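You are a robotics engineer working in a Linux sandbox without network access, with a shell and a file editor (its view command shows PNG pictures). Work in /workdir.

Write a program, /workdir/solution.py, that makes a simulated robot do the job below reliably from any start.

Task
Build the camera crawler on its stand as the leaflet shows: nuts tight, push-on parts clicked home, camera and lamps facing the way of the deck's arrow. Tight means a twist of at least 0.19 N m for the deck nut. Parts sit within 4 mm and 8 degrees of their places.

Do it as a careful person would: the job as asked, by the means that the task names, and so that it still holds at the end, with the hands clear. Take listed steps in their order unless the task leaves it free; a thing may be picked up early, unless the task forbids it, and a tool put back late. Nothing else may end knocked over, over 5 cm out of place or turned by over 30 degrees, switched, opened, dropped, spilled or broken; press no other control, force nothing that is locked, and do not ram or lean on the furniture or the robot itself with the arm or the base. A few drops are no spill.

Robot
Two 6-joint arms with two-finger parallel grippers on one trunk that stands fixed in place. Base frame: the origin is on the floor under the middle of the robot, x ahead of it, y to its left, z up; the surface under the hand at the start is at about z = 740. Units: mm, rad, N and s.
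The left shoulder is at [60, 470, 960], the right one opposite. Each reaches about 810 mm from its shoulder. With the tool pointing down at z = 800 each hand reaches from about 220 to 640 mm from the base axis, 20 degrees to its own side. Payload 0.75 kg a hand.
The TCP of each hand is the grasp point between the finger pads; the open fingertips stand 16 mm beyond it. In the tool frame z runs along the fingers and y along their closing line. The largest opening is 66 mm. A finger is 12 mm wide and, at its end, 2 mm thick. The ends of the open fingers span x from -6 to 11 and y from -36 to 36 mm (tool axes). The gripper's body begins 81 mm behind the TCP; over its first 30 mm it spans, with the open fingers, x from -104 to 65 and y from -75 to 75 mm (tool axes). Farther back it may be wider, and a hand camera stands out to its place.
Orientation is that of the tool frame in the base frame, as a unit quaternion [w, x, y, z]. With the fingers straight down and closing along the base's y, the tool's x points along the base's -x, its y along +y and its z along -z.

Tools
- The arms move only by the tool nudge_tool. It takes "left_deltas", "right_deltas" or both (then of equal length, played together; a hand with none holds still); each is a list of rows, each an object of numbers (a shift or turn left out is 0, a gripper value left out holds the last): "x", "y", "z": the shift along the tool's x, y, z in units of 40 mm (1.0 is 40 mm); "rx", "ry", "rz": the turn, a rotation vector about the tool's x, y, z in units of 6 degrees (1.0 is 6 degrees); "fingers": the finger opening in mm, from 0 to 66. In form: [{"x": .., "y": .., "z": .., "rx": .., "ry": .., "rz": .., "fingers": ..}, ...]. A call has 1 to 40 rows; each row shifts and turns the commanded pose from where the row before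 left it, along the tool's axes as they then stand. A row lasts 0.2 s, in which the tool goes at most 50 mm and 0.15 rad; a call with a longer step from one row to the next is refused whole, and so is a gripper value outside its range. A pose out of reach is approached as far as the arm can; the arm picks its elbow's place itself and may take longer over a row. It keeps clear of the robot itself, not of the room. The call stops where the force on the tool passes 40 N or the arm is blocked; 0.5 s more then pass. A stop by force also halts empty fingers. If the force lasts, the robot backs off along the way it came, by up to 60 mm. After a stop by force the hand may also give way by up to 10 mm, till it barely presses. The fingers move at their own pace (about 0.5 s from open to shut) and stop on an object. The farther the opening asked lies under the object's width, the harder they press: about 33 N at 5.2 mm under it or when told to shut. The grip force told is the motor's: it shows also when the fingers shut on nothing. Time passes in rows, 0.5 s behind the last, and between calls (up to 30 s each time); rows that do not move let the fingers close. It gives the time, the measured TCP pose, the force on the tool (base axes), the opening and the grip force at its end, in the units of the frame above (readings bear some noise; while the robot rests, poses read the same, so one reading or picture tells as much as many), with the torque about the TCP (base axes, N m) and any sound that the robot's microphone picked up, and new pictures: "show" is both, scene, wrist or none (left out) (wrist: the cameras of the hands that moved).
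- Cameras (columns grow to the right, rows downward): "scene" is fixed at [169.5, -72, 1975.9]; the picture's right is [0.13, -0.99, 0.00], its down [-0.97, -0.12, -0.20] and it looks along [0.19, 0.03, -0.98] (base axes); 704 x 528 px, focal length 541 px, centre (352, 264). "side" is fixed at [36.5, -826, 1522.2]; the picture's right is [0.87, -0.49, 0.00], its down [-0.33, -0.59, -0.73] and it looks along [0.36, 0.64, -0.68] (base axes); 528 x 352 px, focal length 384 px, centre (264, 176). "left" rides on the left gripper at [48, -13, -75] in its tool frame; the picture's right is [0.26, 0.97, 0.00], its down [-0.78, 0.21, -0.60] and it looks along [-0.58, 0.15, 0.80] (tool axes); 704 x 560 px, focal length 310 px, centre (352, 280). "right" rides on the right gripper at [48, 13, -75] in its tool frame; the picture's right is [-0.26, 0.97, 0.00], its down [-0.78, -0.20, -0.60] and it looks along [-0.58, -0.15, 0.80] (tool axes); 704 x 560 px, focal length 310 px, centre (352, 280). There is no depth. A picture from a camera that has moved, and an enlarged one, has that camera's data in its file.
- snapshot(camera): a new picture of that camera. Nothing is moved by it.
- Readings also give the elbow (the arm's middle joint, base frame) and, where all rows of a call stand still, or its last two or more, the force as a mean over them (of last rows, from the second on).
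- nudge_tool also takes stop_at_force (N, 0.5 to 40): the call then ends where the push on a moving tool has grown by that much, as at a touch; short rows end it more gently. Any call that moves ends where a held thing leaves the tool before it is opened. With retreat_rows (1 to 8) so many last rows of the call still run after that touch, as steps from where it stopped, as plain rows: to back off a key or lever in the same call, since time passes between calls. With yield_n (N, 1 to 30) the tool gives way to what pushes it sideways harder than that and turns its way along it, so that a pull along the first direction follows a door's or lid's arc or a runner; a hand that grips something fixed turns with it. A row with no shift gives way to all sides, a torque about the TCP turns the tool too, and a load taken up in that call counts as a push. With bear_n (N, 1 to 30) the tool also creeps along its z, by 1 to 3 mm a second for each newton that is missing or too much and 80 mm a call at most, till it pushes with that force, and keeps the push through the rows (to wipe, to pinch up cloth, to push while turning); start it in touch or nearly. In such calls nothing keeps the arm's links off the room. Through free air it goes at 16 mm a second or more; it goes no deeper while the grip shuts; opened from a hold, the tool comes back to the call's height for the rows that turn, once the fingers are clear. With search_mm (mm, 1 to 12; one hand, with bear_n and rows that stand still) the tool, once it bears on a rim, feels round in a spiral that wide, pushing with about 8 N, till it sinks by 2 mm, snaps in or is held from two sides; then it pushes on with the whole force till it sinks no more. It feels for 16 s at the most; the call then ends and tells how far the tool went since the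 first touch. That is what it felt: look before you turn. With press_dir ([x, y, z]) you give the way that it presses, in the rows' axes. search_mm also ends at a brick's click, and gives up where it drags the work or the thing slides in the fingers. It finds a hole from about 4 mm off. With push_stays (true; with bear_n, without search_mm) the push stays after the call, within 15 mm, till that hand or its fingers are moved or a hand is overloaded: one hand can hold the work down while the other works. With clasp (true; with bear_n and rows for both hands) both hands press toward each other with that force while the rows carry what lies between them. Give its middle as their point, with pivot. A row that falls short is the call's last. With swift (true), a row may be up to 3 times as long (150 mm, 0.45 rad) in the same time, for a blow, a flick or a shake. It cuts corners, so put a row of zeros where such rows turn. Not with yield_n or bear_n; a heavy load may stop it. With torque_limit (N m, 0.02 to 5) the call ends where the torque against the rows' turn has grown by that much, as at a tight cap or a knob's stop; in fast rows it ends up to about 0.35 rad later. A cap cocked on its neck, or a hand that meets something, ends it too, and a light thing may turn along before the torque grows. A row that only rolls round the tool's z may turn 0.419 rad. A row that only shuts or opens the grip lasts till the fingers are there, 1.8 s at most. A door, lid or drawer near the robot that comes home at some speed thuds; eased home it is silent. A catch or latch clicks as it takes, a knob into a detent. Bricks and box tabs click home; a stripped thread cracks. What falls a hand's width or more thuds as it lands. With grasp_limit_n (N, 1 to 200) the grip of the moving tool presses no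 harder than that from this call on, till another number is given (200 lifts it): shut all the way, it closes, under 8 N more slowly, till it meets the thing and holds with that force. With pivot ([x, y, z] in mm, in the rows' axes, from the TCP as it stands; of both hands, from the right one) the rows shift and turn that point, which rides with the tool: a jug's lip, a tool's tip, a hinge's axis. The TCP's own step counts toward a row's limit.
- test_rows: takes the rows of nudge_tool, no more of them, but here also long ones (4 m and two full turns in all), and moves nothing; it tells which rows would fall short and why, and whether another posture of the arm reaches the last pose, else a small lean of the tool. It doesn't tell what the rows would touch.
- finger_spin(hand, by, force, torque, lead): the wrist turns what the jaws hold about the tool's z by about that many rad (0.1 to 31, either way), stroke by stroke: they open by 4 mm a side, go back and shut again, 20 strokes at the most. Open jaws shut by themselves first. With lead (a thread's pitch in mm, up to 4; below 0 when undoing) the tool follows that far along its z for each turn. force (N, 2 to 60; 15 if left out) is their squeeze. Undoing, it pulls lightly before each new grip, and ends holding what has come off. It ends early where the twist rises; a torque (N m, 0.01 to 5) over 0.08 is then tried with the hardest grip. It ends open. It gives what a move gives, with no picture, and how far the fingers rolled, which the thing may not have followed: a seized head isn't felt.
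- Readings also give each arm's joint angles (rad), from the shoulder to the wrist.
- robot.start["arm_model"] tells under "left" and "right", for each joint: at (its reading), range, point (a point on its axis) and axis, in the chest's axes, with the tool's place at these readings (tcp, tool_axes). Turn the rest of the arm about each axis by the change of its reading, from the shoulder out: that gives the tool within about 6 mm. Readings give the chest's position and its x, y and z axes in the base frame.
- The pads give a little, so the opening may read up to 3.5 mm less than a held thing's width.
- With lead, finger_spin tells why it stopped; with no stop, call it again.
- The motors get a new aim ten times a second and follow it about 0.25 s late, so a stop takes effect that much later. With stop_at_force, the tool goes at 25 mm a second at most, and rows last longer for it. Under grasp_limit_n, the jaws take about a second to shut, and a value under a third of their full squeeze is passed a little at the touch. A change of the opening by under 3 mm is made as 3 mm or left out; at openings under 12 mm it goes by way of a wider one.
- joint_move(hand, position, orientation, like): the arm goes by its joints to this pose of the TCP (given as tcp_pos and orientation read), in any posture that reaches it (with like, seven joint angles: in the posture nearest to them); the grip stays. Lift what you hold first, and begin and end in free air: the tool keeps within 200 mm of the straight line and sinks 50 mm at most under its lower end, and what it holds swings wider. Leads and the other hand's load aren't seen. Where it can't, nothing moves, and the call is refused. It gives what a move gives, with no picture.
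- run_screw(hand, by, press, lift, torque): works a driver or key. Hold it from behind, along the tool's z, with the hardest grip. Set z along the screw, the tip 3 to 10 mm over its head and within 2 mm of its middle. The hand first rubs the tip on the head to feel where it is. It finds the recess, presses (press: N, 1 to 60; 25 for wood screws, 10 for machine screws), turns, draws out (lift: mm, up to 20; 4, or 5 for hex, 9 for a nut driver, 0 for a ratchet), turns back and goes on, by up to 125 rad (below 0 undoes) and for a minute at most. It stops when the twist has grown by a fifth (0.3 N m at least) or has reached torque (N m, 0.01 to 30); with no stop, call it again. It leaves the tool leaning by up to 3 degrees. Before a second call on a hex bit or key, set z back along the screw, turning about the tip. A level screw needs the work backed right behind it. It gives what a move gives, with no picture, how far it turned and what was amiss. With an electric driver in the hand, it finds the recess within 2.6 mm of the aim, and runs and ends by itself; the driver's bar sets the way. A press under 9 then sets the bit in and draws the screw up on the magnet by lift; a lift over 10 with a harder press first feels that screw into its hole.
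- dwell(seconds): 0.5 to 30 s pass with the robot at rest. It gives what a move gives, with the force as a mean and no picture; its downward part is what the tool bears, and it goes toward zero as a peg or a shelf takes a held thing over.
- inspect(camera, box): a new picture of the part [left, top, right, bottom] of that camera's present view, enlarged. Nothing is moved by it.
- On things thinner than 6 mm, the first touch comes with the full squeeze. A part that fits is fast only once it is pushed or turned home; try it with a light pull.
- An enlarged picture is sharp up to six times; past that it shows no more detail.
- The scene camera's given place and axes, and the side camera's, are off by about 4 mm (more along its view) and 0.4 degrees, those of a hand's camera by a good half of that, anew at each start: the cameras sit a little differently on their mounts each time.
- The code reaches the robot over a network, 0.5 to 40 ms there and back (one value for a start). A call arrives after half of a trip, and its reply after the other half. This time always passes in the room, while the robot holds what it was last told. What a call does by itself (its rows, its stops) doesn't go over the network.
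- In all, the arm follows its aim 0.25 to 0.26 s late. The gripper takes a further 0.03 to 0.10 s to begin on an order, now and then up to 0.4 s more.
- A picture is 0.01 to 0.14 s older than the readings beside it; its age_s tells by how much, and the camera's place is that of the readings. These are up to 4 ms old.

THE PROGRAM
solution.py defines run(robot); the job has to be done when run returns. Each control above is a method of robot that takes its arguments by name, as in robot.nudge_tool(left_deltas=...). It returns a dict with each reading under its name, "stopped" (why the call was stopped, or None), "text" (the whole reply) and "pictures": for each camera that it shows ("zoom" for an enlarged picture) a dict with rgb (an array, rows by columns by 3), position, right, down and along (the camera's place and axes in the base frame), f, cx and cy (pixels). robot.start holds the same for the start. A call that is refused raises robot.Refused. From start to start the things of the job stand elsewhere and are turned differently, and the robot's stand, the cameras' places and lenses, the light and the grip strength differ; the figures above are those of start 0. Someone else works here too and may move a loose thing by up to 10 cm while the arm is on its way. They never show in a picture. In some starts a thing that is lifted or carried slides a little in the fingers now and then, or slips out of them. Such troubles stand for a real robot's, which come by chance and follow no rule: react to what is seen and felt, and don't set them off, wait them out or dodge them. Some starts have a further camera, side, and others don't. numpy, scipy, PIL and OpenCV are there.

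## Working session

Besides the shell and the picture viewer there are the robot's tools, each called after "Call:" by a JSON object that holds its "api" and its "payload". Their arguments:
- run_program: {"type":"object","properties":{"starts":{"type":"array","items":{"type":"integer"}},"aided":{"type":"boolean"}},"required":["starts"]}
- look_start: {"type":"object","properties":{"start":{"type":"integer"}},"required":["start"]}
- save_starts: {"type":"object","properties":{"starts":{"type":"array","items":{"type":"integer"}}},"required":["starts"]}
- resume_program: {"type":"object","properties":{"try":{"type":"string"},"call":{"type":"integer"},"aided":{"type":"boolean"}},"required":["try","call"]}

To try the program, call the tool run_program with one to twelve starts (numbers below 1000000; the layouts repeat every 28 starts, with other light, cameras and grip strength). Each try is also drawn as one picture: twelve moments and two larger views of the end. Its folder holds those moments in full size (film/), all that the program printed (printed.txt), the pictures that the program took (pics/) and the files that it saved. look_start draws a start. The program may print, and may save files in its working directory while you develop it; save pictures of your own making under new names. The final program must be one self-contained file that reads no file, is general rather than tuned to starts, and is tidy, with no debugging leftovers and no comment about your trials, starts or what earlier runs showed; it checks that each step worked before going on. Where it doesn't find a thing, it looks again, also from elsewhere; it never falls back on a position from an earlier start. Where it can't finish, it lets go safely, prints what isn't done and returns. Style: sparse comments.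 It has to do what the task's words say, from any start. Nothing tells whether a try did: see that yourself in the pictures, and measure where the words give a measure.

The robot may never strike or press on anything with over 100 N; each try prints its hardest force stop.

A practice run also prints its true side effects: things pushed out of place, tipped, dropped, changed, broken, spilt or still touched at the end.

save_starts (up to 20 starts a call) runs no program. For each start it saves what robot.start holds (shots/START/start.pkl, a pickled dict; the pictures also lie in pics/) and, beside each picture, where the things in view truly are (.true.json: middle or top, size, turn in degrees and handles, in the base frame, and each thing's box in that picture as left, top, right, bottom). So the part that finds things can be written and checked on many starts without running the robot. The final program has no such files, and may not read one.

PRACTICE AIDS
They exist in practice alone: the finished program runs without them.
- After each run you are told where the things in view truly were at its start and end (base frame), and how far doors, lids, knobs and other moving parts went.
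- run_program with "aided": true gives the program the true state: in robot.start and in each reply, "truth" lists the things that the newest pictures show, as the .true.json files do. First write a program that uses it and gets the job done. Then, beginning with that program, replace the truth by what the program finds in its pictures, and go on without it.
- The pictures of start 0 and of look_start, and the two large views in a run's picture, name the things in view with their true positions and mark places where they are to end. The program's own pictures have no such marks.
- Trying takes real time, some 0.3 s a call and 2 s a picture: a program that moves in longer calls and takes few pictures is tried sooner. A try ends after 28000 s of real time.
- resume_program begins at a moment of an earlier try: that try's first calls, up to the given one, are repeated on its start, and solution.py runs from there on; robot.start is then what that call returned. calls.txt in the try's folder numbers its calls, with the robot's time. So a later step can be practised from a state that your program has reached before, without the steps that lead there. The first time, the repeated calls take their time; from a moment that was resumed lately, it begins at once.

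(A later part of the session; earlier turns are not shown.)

```bash
cd /workdir; wc -l dev/p*.py; ls runs | tail -8
```

```text
   221 dev/p1_geom.py
   291 dev/p2_vision.py
    54 dev/p3_kin.py
   170 dev/p4_parts.py
   256 dev/p5_arm.py
   310 dev/p6_find.py
   456 dev/p7_plan.py
   513 dev/p8_job.py
   142 dev/pm.py
  2413 total
024_start12
025_start12
026_start12
027_start12
028_start12
029_start12
030_start12
031_start12
```

```bash
cd /workdir; cat dev/p8_job.py
```

```text
# ---------------------------------------------------------------- the job

CUBE = np.array(list(itertools.product(BOTH, repeat=3)), float)


def parked(side):
    p = np.array([70, 210.0 * SIDES[side], 1050])
    out = p - shoulder(side)
    return frame(p, rot(EZ * np.arctan2(out[1], out[0])) @ rot(EY * np.pi))


def viewpoints(arm, terrain, point, distances):
    """Tool poses with the point in good view of the hand's camera, and their costs."""
    out = point - shoulder(arm.side)
    poses = np.array([frame(point, rot(EZ * np.arctan2(out[1], out[0]))) @ turn(EY, 180 - tilt) @ turn(EX, lean) @ S
                      @ shift(0.24 * d - 48, 0, 75 - 0.97 * d)
                      for tilt in range(-15, 76, 15) for lean in (-20, 0, 20) for S in spins(45) for d in distances])
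    room = terrain.room(spread_out(poses, np.vstack([finger_points(WIDEST)[::4], BODY])), 18)
    costs = np.where(room > 25, strain(arm, poses), np.inf)
    return poses[np.isfinite(costs)], costs[np.isfinite(costs)]


def pinched(hand, T, mm, degrees):
    """Information on a held thing's pose T, known so well about the pads in the hand's axes."""
    A = np.kron(np.eye(2), hand[:3, :3].T) @ np.block([[np.eye(3), -skew(apply(hand, PAD) - T[:3, 3])], [np.zeros((3, 3)), np.eye(3)]])
    return A.T @ spread(mm, degrees) @ A


class Eyes(Bench):
    """Keeps the bench's picture of the table up to date."""

    def __init__(self, robot):
        super().__init__([Arm(robot, side) for side in SIDES])
        self.robot, self.scene_error = robot, np.eye(4)

    def park(self, arm):
        if arm.miss(parked(arm.side)) > 40:
            arm.follow(clear_path(arm, Terrain(self.things(arm.load)), parked(arm.side), arm.opening))

    def travel(self, arm, T, opening=None):
        for other in self.arms:
            if other is not arm:
                self.park(other)
        arm.follow(clear_path(arm, Terrain(self.things(arm.load)), T, opening or 0), opening=opening)

    def overview(self):
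        for arm in self.arms:
            self.park(arm)
        picture = self.robot.snapshot(camera="scene")["pictures"]["scene"]
        whole = View.of(picture, white_balance(View.of(picture)))
        uv = whole.pixels(np.array([(x, y, TABLE) for x, y in grid(range(240, 801, 20), range(-620, 861, 20))]))
        uv, size, tiles = uv[((uv > 0) & (uv < whole.size)).all(1)], whole.size / 3, []
        lo, hi = uv.min(0), np.maximum(uv.max(0), uv.min(0) + size)
        for corner in grid(*(np.linspace(a, b - s, int(np.ceil((b - a) / s))) for a, b, s in zip(lo, hi, size))):
            corner = np.minimum(corner, whole.size - size)
            if ((uv > corner) & (uv < corner + size)).all(1).sum() > 10:
                box = [float(x) for x in np.r_[corner, corner + size]]
                tiles.append(View.of(self.robot.inspect(camera="scene", box=box)["pictures"]["zoom"]))
        view = mosaic(whole, tiles)
        view.T = view.T @ self.scene_error
        return view

    def around(self, view, thing):
        near = [t for t in self.things(thing) if t.kind not in FIXTURES
                and norm(t.middle - thing.middle) < t.shape.reach + thing.shape.reach + 80]
        return [(t.shape, t.T) for t in near] + view.hidden

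    def survey(self):
        """Find with the scene camera whatever is not where it was."""
        view = self.overview()
        held = [arm.load for arm in self.arms]

        def stays(thing):
            if thing.kind in (*FIXTURES, STAND) or thing in held or isinstance(thing, Seat):
                return True
            found = seek(view, thing.shape, thing.T, spread(3, 2), self.around(view, thing), 4)
            trace("fit", "stays", view, thing, found)  #D
            return found.score > (0.5 if thing.kind is NUT else 0.35) and norm(gap(found.T, thing.T) * (1, 1, 1, 40, 40, 40)) < 6

        finder = Finder(view, [t for t in self.things() if stays(t)])
        for kind in KINDS:
            missing = kind.count - sum(t.kind is kind for t in finder.known)
            if missing > 0:
                for thing in finder.find(kind, missing):
                    thing.vote(view)
        self.loose = [t for t in finder.known if not isinstance(t, Seat)]
        if self.ground is None:
            self.ground = finder.ground()
        trace("survey", view, self)  #D
        return view

    def calibrate(self, scene):
        """Look at the large things from many sides and work out how the arms and cameras truly stand."""
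        big = [t for t in self.loose if t.kind in (STAND, RACK, BOARD, CHASSIS, DECK)]
        flat = [t for t in big if t.kind in (STAND, RACK, BOARD)]
        prior, eye = spread(25, 6), scene.T

        def sight(arm, view, thing, mm):
            view.T = arm.camera(view.joints) if arm else eye
            view.hidden = [(finger_shape(WIDEST), view.T @ inv(arm.mount))] if arm else []
            small = view.shrunk(thing.shape.reach / 200 / view.grain(thing.middle))
            found = seek(small, thing.shape, thing.T, prior, self.around(view, thing), mm, *[(-5, 0, 5), (-15, 0, 15)] * (mm > 20))
            trace("fit", "calib", view, thing, found)  #D
            return [sighting(arm, view, thing, found, prior)] if found.score > 0.3 and found.count > 60 else []

        overhead, sightings, shots = [s for t in big for s in sight(None, scene, t, 4)], [], []
        for arm in self.arms:
            own = sorted((t for t in big if t.kind is not STAND), key=lambda t: -SIDES[arm.side] * t.middle[1])
            own = [t for t in own if t.kind is not BOARD and (t.kind is RACK) == (arm.side == "right")] or own[:1]
            taken, views = [], []
            for target in [self.stand, own[0], own[-1], self.stand, own[0], own[-1], self.stand]:
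                for distances in ((220, 280), (340, 400), (480, 560)):
                    poses, costs = viewpoints(arm, Terrain(self.things()), target.middle, np.add(distances, target.shape.reach - 100))
                    if len(poses) > 12:
                        break
                if len(poses):
                    q = inverse(arm.side, poses) * (1, 1, 1, 1, 1, 0.5)
                    i = np.argmax(np.min([np.linalg.norm(q - p, axis=1) for p in taken] or [0 * costs], 0) - 0.5 * costs)
                    taken.append(q[i])
                    self.travel(arm, poses[i], WIDEST)
                    views.append(arm.picture())
            gains = [g for g in map(white_balance, views) if (g != 1).any()]
            arm.gains = np.median(gains, axis=0) if gains else arm.gains
            views = [view.tinted(arm.gains) for view in views]
            arm.find_fingers(views)
            for n, view in enumerate(views):
                seen = [t for t in big if view.shows(t.middle, 40) and view.grain(t.middle) < 2]
                shots += [(arm, view, t) for t in seen]
                sightings += [s for t in seen for s in sight(arm, view, t, 40 if n < 3 else 15)]
                if n in (2, len(views) - 1):
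                    calibrate(self.arms, overhead + sightings, flat)
        sightings = [s for shot in shots for s in sight(*shot, 5)]
        for arm in self.arms:
            if sum(s.arm is arm for s in sightings) < 4:
                raise Trouble(f"the {arm.side} hand's camera could not be calibrated")
        self.scene_error = calibrate(self.arms, overhead + sightings, flat)
        for thing in self.loose:
            if thing not in big:
                T = eye @ self.scene_error @ inv(eye) @ thing.T
                thing.T = next(S for S in (settled(thing.kind, T, self.terrain_of_fixtures(), eye[:3, 3]), T) if S is not None)

    def terrain_of_fixtures(self):
        return Terrain([t for t in self.loose if t.kind in FIXTURES])

    def picture(self, arm, thing, mm):
        if arm.load:
            arm.load.T = arm.pose @ arm.hold
        return arm.picture((apply(thing.T, thing.shape.corners.reshape(-1, 1, 3)) + CUBE * mm).reshape(-1, 3))

    def look(self, arm, thing, mm=12):
        """Measure a loose thing with the hand's camera; tells whether it is there."""
        view = self.picture(arm, thing, mm + 4)
        others = self.around(view, thing)
        found = seek(view, thing.shape, thing.T, spread((mm, mm, 5), 8), others, mm, (0, -12, 12) if mm > 8 else (0,))
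        T = settled(thing.kind, found.T, self.terrain_of_fixtures(), view.T[:3, 3])
        if T is not None:
            level = fit([view], thing.shape, T, spread((3, 3, 0.4), (0.5, 0.5, 5)), others, (6, 3))
            found = level if level.score > 0.85 * found.score else found
        trace("fit", "look", view, thing, found)  #D
        if found.score < 0.3 or found.count < 15:
            return False
        thing.T = found.T
        thing.vote(view, others)
        return True

    def make_sure(self, arm, thing):
        """Look from other sides until it is plain where the thing's label or lens is."""
        for _ in range(2):
            if thing.sure:
                break
            poses, costs = viewpoints(arm, Terrain(self.things()), thing.middle, (170, 230, 300))
            if not len(poses):
                break
            sights = unit((poses @ arm.mount)[:, :3, 3] - thing.middle)
            rivals = np.array(lookalikes(thing.kind, thing.T))[np.argsort(-thing.votes)[:2]]
            facing = np.minimum(sights @ (rivals[:, :3, :3] @ MARKS[thing.kind].normal).T, 0.55).max(1)
            if facing.max() < 0.2:
                break
            self.travel(arm, poses[np.argmax(facing - 0.03 * costs)], WIDEST)
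            self.look(arm, thing, 6)

    def look_in_hand(self, arm, mm, pivots=(0,)):
        thing = arm.load
        view = self.picture(arm, thing, mm + 2 + max(pivots) * DEG * thing.shape.reach)
        T, others = view.hand @ arm.hold, self.around(view, thing)
        round_grip = thing.kind in (NUT, ANTENNA, BAR)
        prior = pinched(view.hand, T, (mm, 0.4, mm), (2 * mm, 2 * mm, 2 * mm) if round_grip else (1.2, 2 * mm, 1.2))
        fits = [seek(view, thing.shape, view.hand @ frame(PAD) @ turn(EY, a) @ frame(-PAD) @ arm.hold, prior, others, mm) for a in pivots]
        found = max(zip(fits, pivots), key=lambda f: f[0].score * (1 - 0.003 * abs(f[1])))[0]
        trace("fit", "held", view, thing, found, gap(arm.hold, inv(view.hand) @ found.T))  #D
        if found.score > 0.25:
            thing.T = found.T
            thing.vote(view, others)
            arm.hold = inv(view.hand) @ thing.T
        return found.score > 0.25

    def look_at_crawler(self, arm, base, mm):
        view = self.picture(arm, base, mm)
        view = view.shrunk(0.25 / view.grain(base.middle))
        others = self.around(view, self.stand if base is self.station else base)
        station = frame((*self.station.T[:2, 3], TABLE)) @ turn(EZ, heading(self.station.T))
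        level = station @ inv(self.station.T) @ base.T
        found = seek(view, base.shape, level, spread((mm, mm, 0.4), (0.2, 0.2, mm / 2)), others, mm)
        trace("fit", "base", view, base, found, gap(level, found.T))  #D
        if found.score > 0.3 and found.count > 25:
            self.move_crawler(base, found.T)
            self.stand.T = self.station.T
        return found.score > 0.3 and found.count > 25


class Job(Eyes):
    def over(self, arm, tool, least, opening=WIDEST):
        """A pose well above the tool pose, with a good view of what is there."""
        tool = tool @ shift(z=-20)
        points = apply(tool, np.vstack([finger_points(opening), BODY]))
        return raised(arm, tool, max(least, 12 - Terrain(self.things(arm.load)).room(points, 6)))

    def approach(self, thing, plan):
        """Bring a hand over the thing and measure it, till the plan holds; gives the route and the tool's pose for the grip."""
        for attempt in range(5):
            route = plan()
            arm, before = route.pick.arm, thing.T
            self.travel(arm, self.over(arm, route.pick.tool, 25 + thing.shape.reach / 2), WIDEST)
            if not self.look(arm, thing):
                raise Trouble(f"the {thing.kind.name} is not where it was")
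            step = thing.T @ inv(before)
            if not thing.sure and not attempt:
                self.make_sure(arm, thing)
            elif norm(gap(before, thing.T) * (1, 1, 1, 50, 50, 50)) < 5:
                part, tool = step @ route.pick.part, step @ route.pick.tool
                cost, opening = access(Terrain(self.things(thing)), thing.kind, route.pick.grip, part, tool)
                if np.isfinite(cost + strain(arm, tool)):
                    return route, route.pick._replace(part=part, tool=tool), opening
        raise Trouble(f"the {thing.kind.name} can't be got at")

    def pinch(self, arm, tool, opening, width):
        up = way_up(tool)
        height = (arm.pose[:3, 3] - tool[:3, 3]) @ up
        arm.line(raised(arm, frame(30 * up) @ tool, max(height - 30, 0)), opening=opening)
        arm.reach(frame(30 * up) @ tool, 1.0, 3)
        for height in (18, 8, 0):
            arm.line(frame(height * up) @ tool, free=False)
            if (arm.pose[:3, 3] - tool[:3, 3]) @ up > height + 3.5:
                raise Trouble("the fingers met something")
            arm.learn()
        arm.reach(tool, 1.0, 1)
        arm.grip(0)
        trace("pinch", arm.width, width, gap(tool, arm.pose))  #D
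        if not width - 4.5 < arm.width < width + 3:
            raise Trouble("the grip missed")

    def take(self, thing, plan):
        route, pick, opening = self.approach(thing, plan)
        arm, kind = pick.arm, thing.kind
        self.pinch(arm, pick.tool, opening, kind.widths[pick.grip])
        arm.load, arm.hold, arm.grip_index = thing, inv(kind.grips[pick.grip]), pick.grip
        arm.line(frame(30 * way_up(pick.tool)) @ pick.tool)
        arm.line(raised(arm, arm.pose, 25))
        self.check_hold(arm, 4)
        return route

    def check_hold(self, arm, mm):
        if arm.width < arm.load.kind.widths[arm.grip_index] - 5:
            raise Trouble(f"the {arm.load.kind.name} slipped out")
        self.look_in_hand(arm, mm)

    def let_go(self, arm):
        thing, tool = arm.load, arm.pose
        thing.T = tool @ arm.hold
        opening = access(Terrain(self.things(thing)), thing.kind, arm.grip_index, thing.T, tool, True)[1]
        arm.grip(opening)
        arm.load = None
        self.withdraw(arm)

    def withdraw(self, arm):
        tool = arm.pose
        for height in (6, 30):
            arm.line(frame(height * way_up(tool)) @ tool)
        arm.line(raised(arm, arm.pose, 20))
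        arm.anchor()

    def lay(self, arm, T):
        thing = arm.load
        self.travel(arm, raised(arm, T @ inv(arm.hold), 30))
        self.check_hold(arm, 2)

        def goal(height):
            return shift(z=height) @ T @ inv(arm.hold)

        arm.reach(goal(8), 1.5, 2)
        arm.line(goal(-0.5), free=False)
        self.let_go(arm)
        thing.T = T

    def drag(self):
        """Tow the stand to its station by one of its tabs."""
        stand, tab = self.stand, self.tow[0]
        before = stand.T
        leg = best_tow(self.arms, Terrain(self.things(stand)), self.stand_way(), tab)
        if leg is None:
            raise Trouble("the stand can't be got at")
        arm, grip, path = leg
        self.travel(arm, self.over(arm, path[0], 60), WIDEST)
        if not self.look(arm, stand):
            raise Trouble("the stand is not where it was")
        hold, width = inv(before) @ path[0], STAND.widths[grip]
        self.pinch(arm, stand.T @ hold, width + 22, width)
        bias = arm.bias
        try:
            for _ in range(2 * len(path) + 4):
                way = towing_way(stand.T, tab, apply(path[-1], PAD)[:2])
                if norm(way[-1, :3, 3] - way[0, :3, 3]) < 5:
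                    break
                arm.line(way[1] @ hold if len(way) < 3 else way[2] @ hold)
                stand.T = towed(stand.T, tab, apply(arm.pose, PAD)[None, :2])[0]
                trace("drag", gap(stand.T @ hold, arm.pose), arm.force, arm.width)  #D
                if arm.width < width - 4.5 or not self.look_at_stand(arm, tab):
                    raise Trouble("the stand's tab slipped out")
        finally:
            arm.bias = bias
            arm.line(arm.pose, free=False)
            arm.grip(width + 22)
            arm.line(frame(25 * way_up(arm.pose)) @ arm.pose)
        self.travel(arm, self.over(arm, stand.T @ hold, 60), WIDEST)
        if not self.look(arm, stand):
            raise Trouble("the stand was lost from view")
        if norm(apply(stand.T, tab)[:2] - self.tow[1]) < 15:
            self.tow = None
            self.plan_for(STAND.twin_near(stand.T, self.station.T))

    def look_at_stand(self, arm, tab):
        stand, view = self.stand, arm.picture()
        pin = apply(stand.T, tab)
        found = max((fit([view.shrunk(2)], STAND.shape, stand.T, spread((6, 6, 0.5), (0.3, 0.3, 8)), self.around(view, stand),
                         start=frame(pin) @ turn(EZ, a) @ frame(-pin) @ stand.T) for a in (0, -4, 4, -8, 8)), key=lambda f: f.score)
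        trace("fit", "tow", view, stand, found)  #D
        if found.score > 0.25:
            stand.T = found.T
        return found.score > 0.25

    def set_up(self):
        self.calibrate(self.survey())
        trace("checkpoint", self)  #D

    def place_stand(self):
        if self.station is None:
            T, self.tow = best_station(self.arms, self.loose, self.stand, self.ground)
            self.plan_for(T)
        for _ in range(3):
            for thing in self.in_the_way():
                seats = [s for s in self.seats if s.kind is thing.kind]
                route = self.take(thing, lambda: self.route(thing, seats, (1, 2, 3)))
                self.lay(route.pick.arm, route.put.part)
                trace("checkpoint", self)  #D
        while self.tow:
            self.drag()
        self.placed = True
        trace("checkpoint", self)  #D

    def insert(self, arm, seat, twin):
        def goal(height):
            return seat.T @ shift(z=height) @ twin @ inv(arm.hold)

        def height():
            return (inv(seat.T) @ arm.pose @ arm.hold @ inv(twin))[2, 3]

        def tell(what):  #D
            trace("say", what, seat.kind.name, mmdeg(gap(seat.T @ twin, arm.pose @ arm.hold)), "F", arm.force, "w", arm.width, f"t {R.clock:.0f}")  #D

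        floor, tip = HELD_ABOVE.get(seat.kind, 0), (arm.hold @ inv(twin))[:3, 3]
        self.travel(arm, self.over(arm, goal(seat.depth + 10), 25, round(arm.width)))
        self.look_at_crawler(arm, seat.base, 6)
        arm.line(raised(arm, goal(seat.depth + 10), 25))
        for attempt in range(4):
            arm.reach(goal(seat.depth + 8), 1.0, 2)
            self.check_hold(arm, 2)
            self.look_at_crawler(arm, seat.base, 2)
            trace("relative", arm.load, seat)  #D
            arm.reach(goal(seat.depth + 3.5), 0.5, 4, tip)
            trace("hover", self, seat, twin)  #D
            tell("hover")  #D
            felt = False
            while height() > floor + 2:
                wanted = max(min(height() - 5, seat.depth - 4), floor - 1)
                arm.line(goal(wanted), free=False)
                tell(f"down {wanted:.0f}")  #D
                if height() > max(wanted + 2.5, floor + 2):
                    if felt:
                        break
                    felt = True
                    arm.feel(12, 4)
                    tell("felt")  #D
            self.look_in_hand(arm, 3, (0, -7, 7, -15, 15))
            tell("seen")  #D
            if height() < max(floor + 2, seat.depth - 3) or seat.kind is NUT:
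                break
            arm.line(shift(z=seat.depth + 8 - height()) @ arm.pose)
        if seat.kind is NUT:
            trace("checkpoint", self)  #D
            for _ in range(3):
                arm.spin(by=31, lead=1.5, torque=0.25, force=15)
                tell("spun")  #D
                if "stopped" in arm.reply["text"]:
                    break
        elif seat.step > 6:
            for force in (8, 14, 20):
                clicked = arm.push(force)
                tell(f"pushed {force}")  #D
                if clicked:
                    break
        thing = arm.load
        arm.line(arm.pose, free=False)
        self.let_go(arm)
        self.loose.remove(thing)
        seat.filled = True
        self.travel(arm, self.over(arm, goal(0), 50), WIDEST)
        view = self.picture(arm, seat, 10)
        found = seek(view, seat.shape, seat.T, spread(4, 4), self.around(view, seat), 6)
        trace("fit", "seated", view, seat, found, gap(seat.T, found.T))  #D
        trace("truth", seat)  #D

    def touch(self, arm, tool):
        """Set the shut fingertips down at that pose."""
        arm.follow(clear_path(arm, Terrain(self.things()), raised(arm, tool, 30), 0), opening=0)
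        arm.reach(shift(z=9) @ tool, 1.5, 2)
        arm.line(shift(z=-3) @ tool, free=False)
        trace("say", "touch", mmdeg(gap(tool, arm.pose)), arm.force)  #D

    def press_bumper(self, seat):
        battery = next(s for s in self.seats if s.kind is BATTERY)
        hold = apply(battery.T, (0, 0, 13.4)) - 22 * unit((seat.middle - battery.middle) * (1, 1, 0))
        pair = poke_pair(self.arms, Terrain(self.things()), apply(seat.T, (0, 0, 22)), hold)
        if pair is None:
            raise Trouble("the bumper can't be pressed with the chassis held")
        presser, pressing, holder, holding = pair
        trace("say", "pair", presser.side, pressing[:3, 2], holding[:3, 2])  #D
        self.park(presser)
        self.touch(holder, holding)
        holder.push(20, TIP)
        trace("say", "hold", mmdeg(gap(holding, holder.pose)), holder.force)  #D
        self.touch(presser, pressing)
        for force in (8, 12, 16, 20, 24, 28):
            clicked = presser.push(force, TIP)
            trace("say", "push", force, mmdeg(gap(pressing, presser.pose)), presser.force)  #D
            trace("truth", seat)  #D
            if clicked:
                break
        for arm in (presser, holder):
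            arm.line(shift(z=10) @ arm.pose, free=False)
            arm.line(raised(arm, arm.pose, 30))
        self.park(holder)

    def fit_next(self, kind):
        seats = [s for s in self.seats if s.kind is kind and not s.filled]
        things = [t for t in self.parts if t.kind is kind]
        for relays in ((0,), (0, 1, 2)):
            routes = [(r.cost, n) for n, t in enumerate(things) for r in [self.route(t, seats, relays)] if r]
            if routes and min(routes)[0] < RELAY + 1:
                break
        if not routes:
            raise Trouble(f"no {kind.name} can be got at")
        thing = things[min(routes)[1]]
        route = self.take(thing, lambda: self.route(thing, seats))
        if route.direct:
            seat = seats[route.put.place]
            self.insert(route.pick.arm, seat, inv(seat.entry) @ route.put.part)
        else:
            self.lay(route.pick.arm, route.put.part)
        trace("checkpoint", self)  #D

    def recover(self):
        """Put down what is held, get the hands clear and look over the table."""
        for arm in self.arms:
            if arm.load and arm.width > arm.load.kind.widths[arm.grip_index] - 5:
                arm.line(raised(arm, arm.pose, 30))
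                self.look_in_hand(arm, 6)
                self.lay(arm, self.place_for(arm))
            elif arm.miss(parked(arm.side)) > 40:
                arm.load = None
                arm.grip(min(arm.width + 10, WIDEST))
                arm.line(raised(arm, arm.pose, 40))
        self.survey()

    def place_for(self, arm):
        """Where the held thing can be laid down as it is held."""
        thing, options = arm.load, self.aside(arm.load)
        parts = (np.array(free_places(self.arms, thing.kind, options.terrain, self.ground))[:, None] @ thing.kind.twins).reshape(-1, 4, 4)
        tools = parts @ inv(arm.hold)
        costs = strain(arm, tools, 30)
        for i in np.argsort(costs)[:np.isfinite(costs).sum()]:
            if crowding(options.terrain, tools[i], arm.width + 8) < 2:
                return parts[i]
        raise Trouble(f"there is no place for the {thing.kind.name}")

    def persist(self, action, tries=3):
        for _ in range(tries):
            try:
                return action()
            except Trouble as trouble:
                trace("trouble", trouble)  #D
                self.recover()
        raise Trouble("gave up")

    def build(self):
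        if self.ground is None:
            self.set_up()
        if not getattr(self, "placed", False):
            self.persist(self.place_stand)
        for seat in self.seats:
            while not seat.filled:
                self.persist(lambda: self.fit_next(seat.kind))
```

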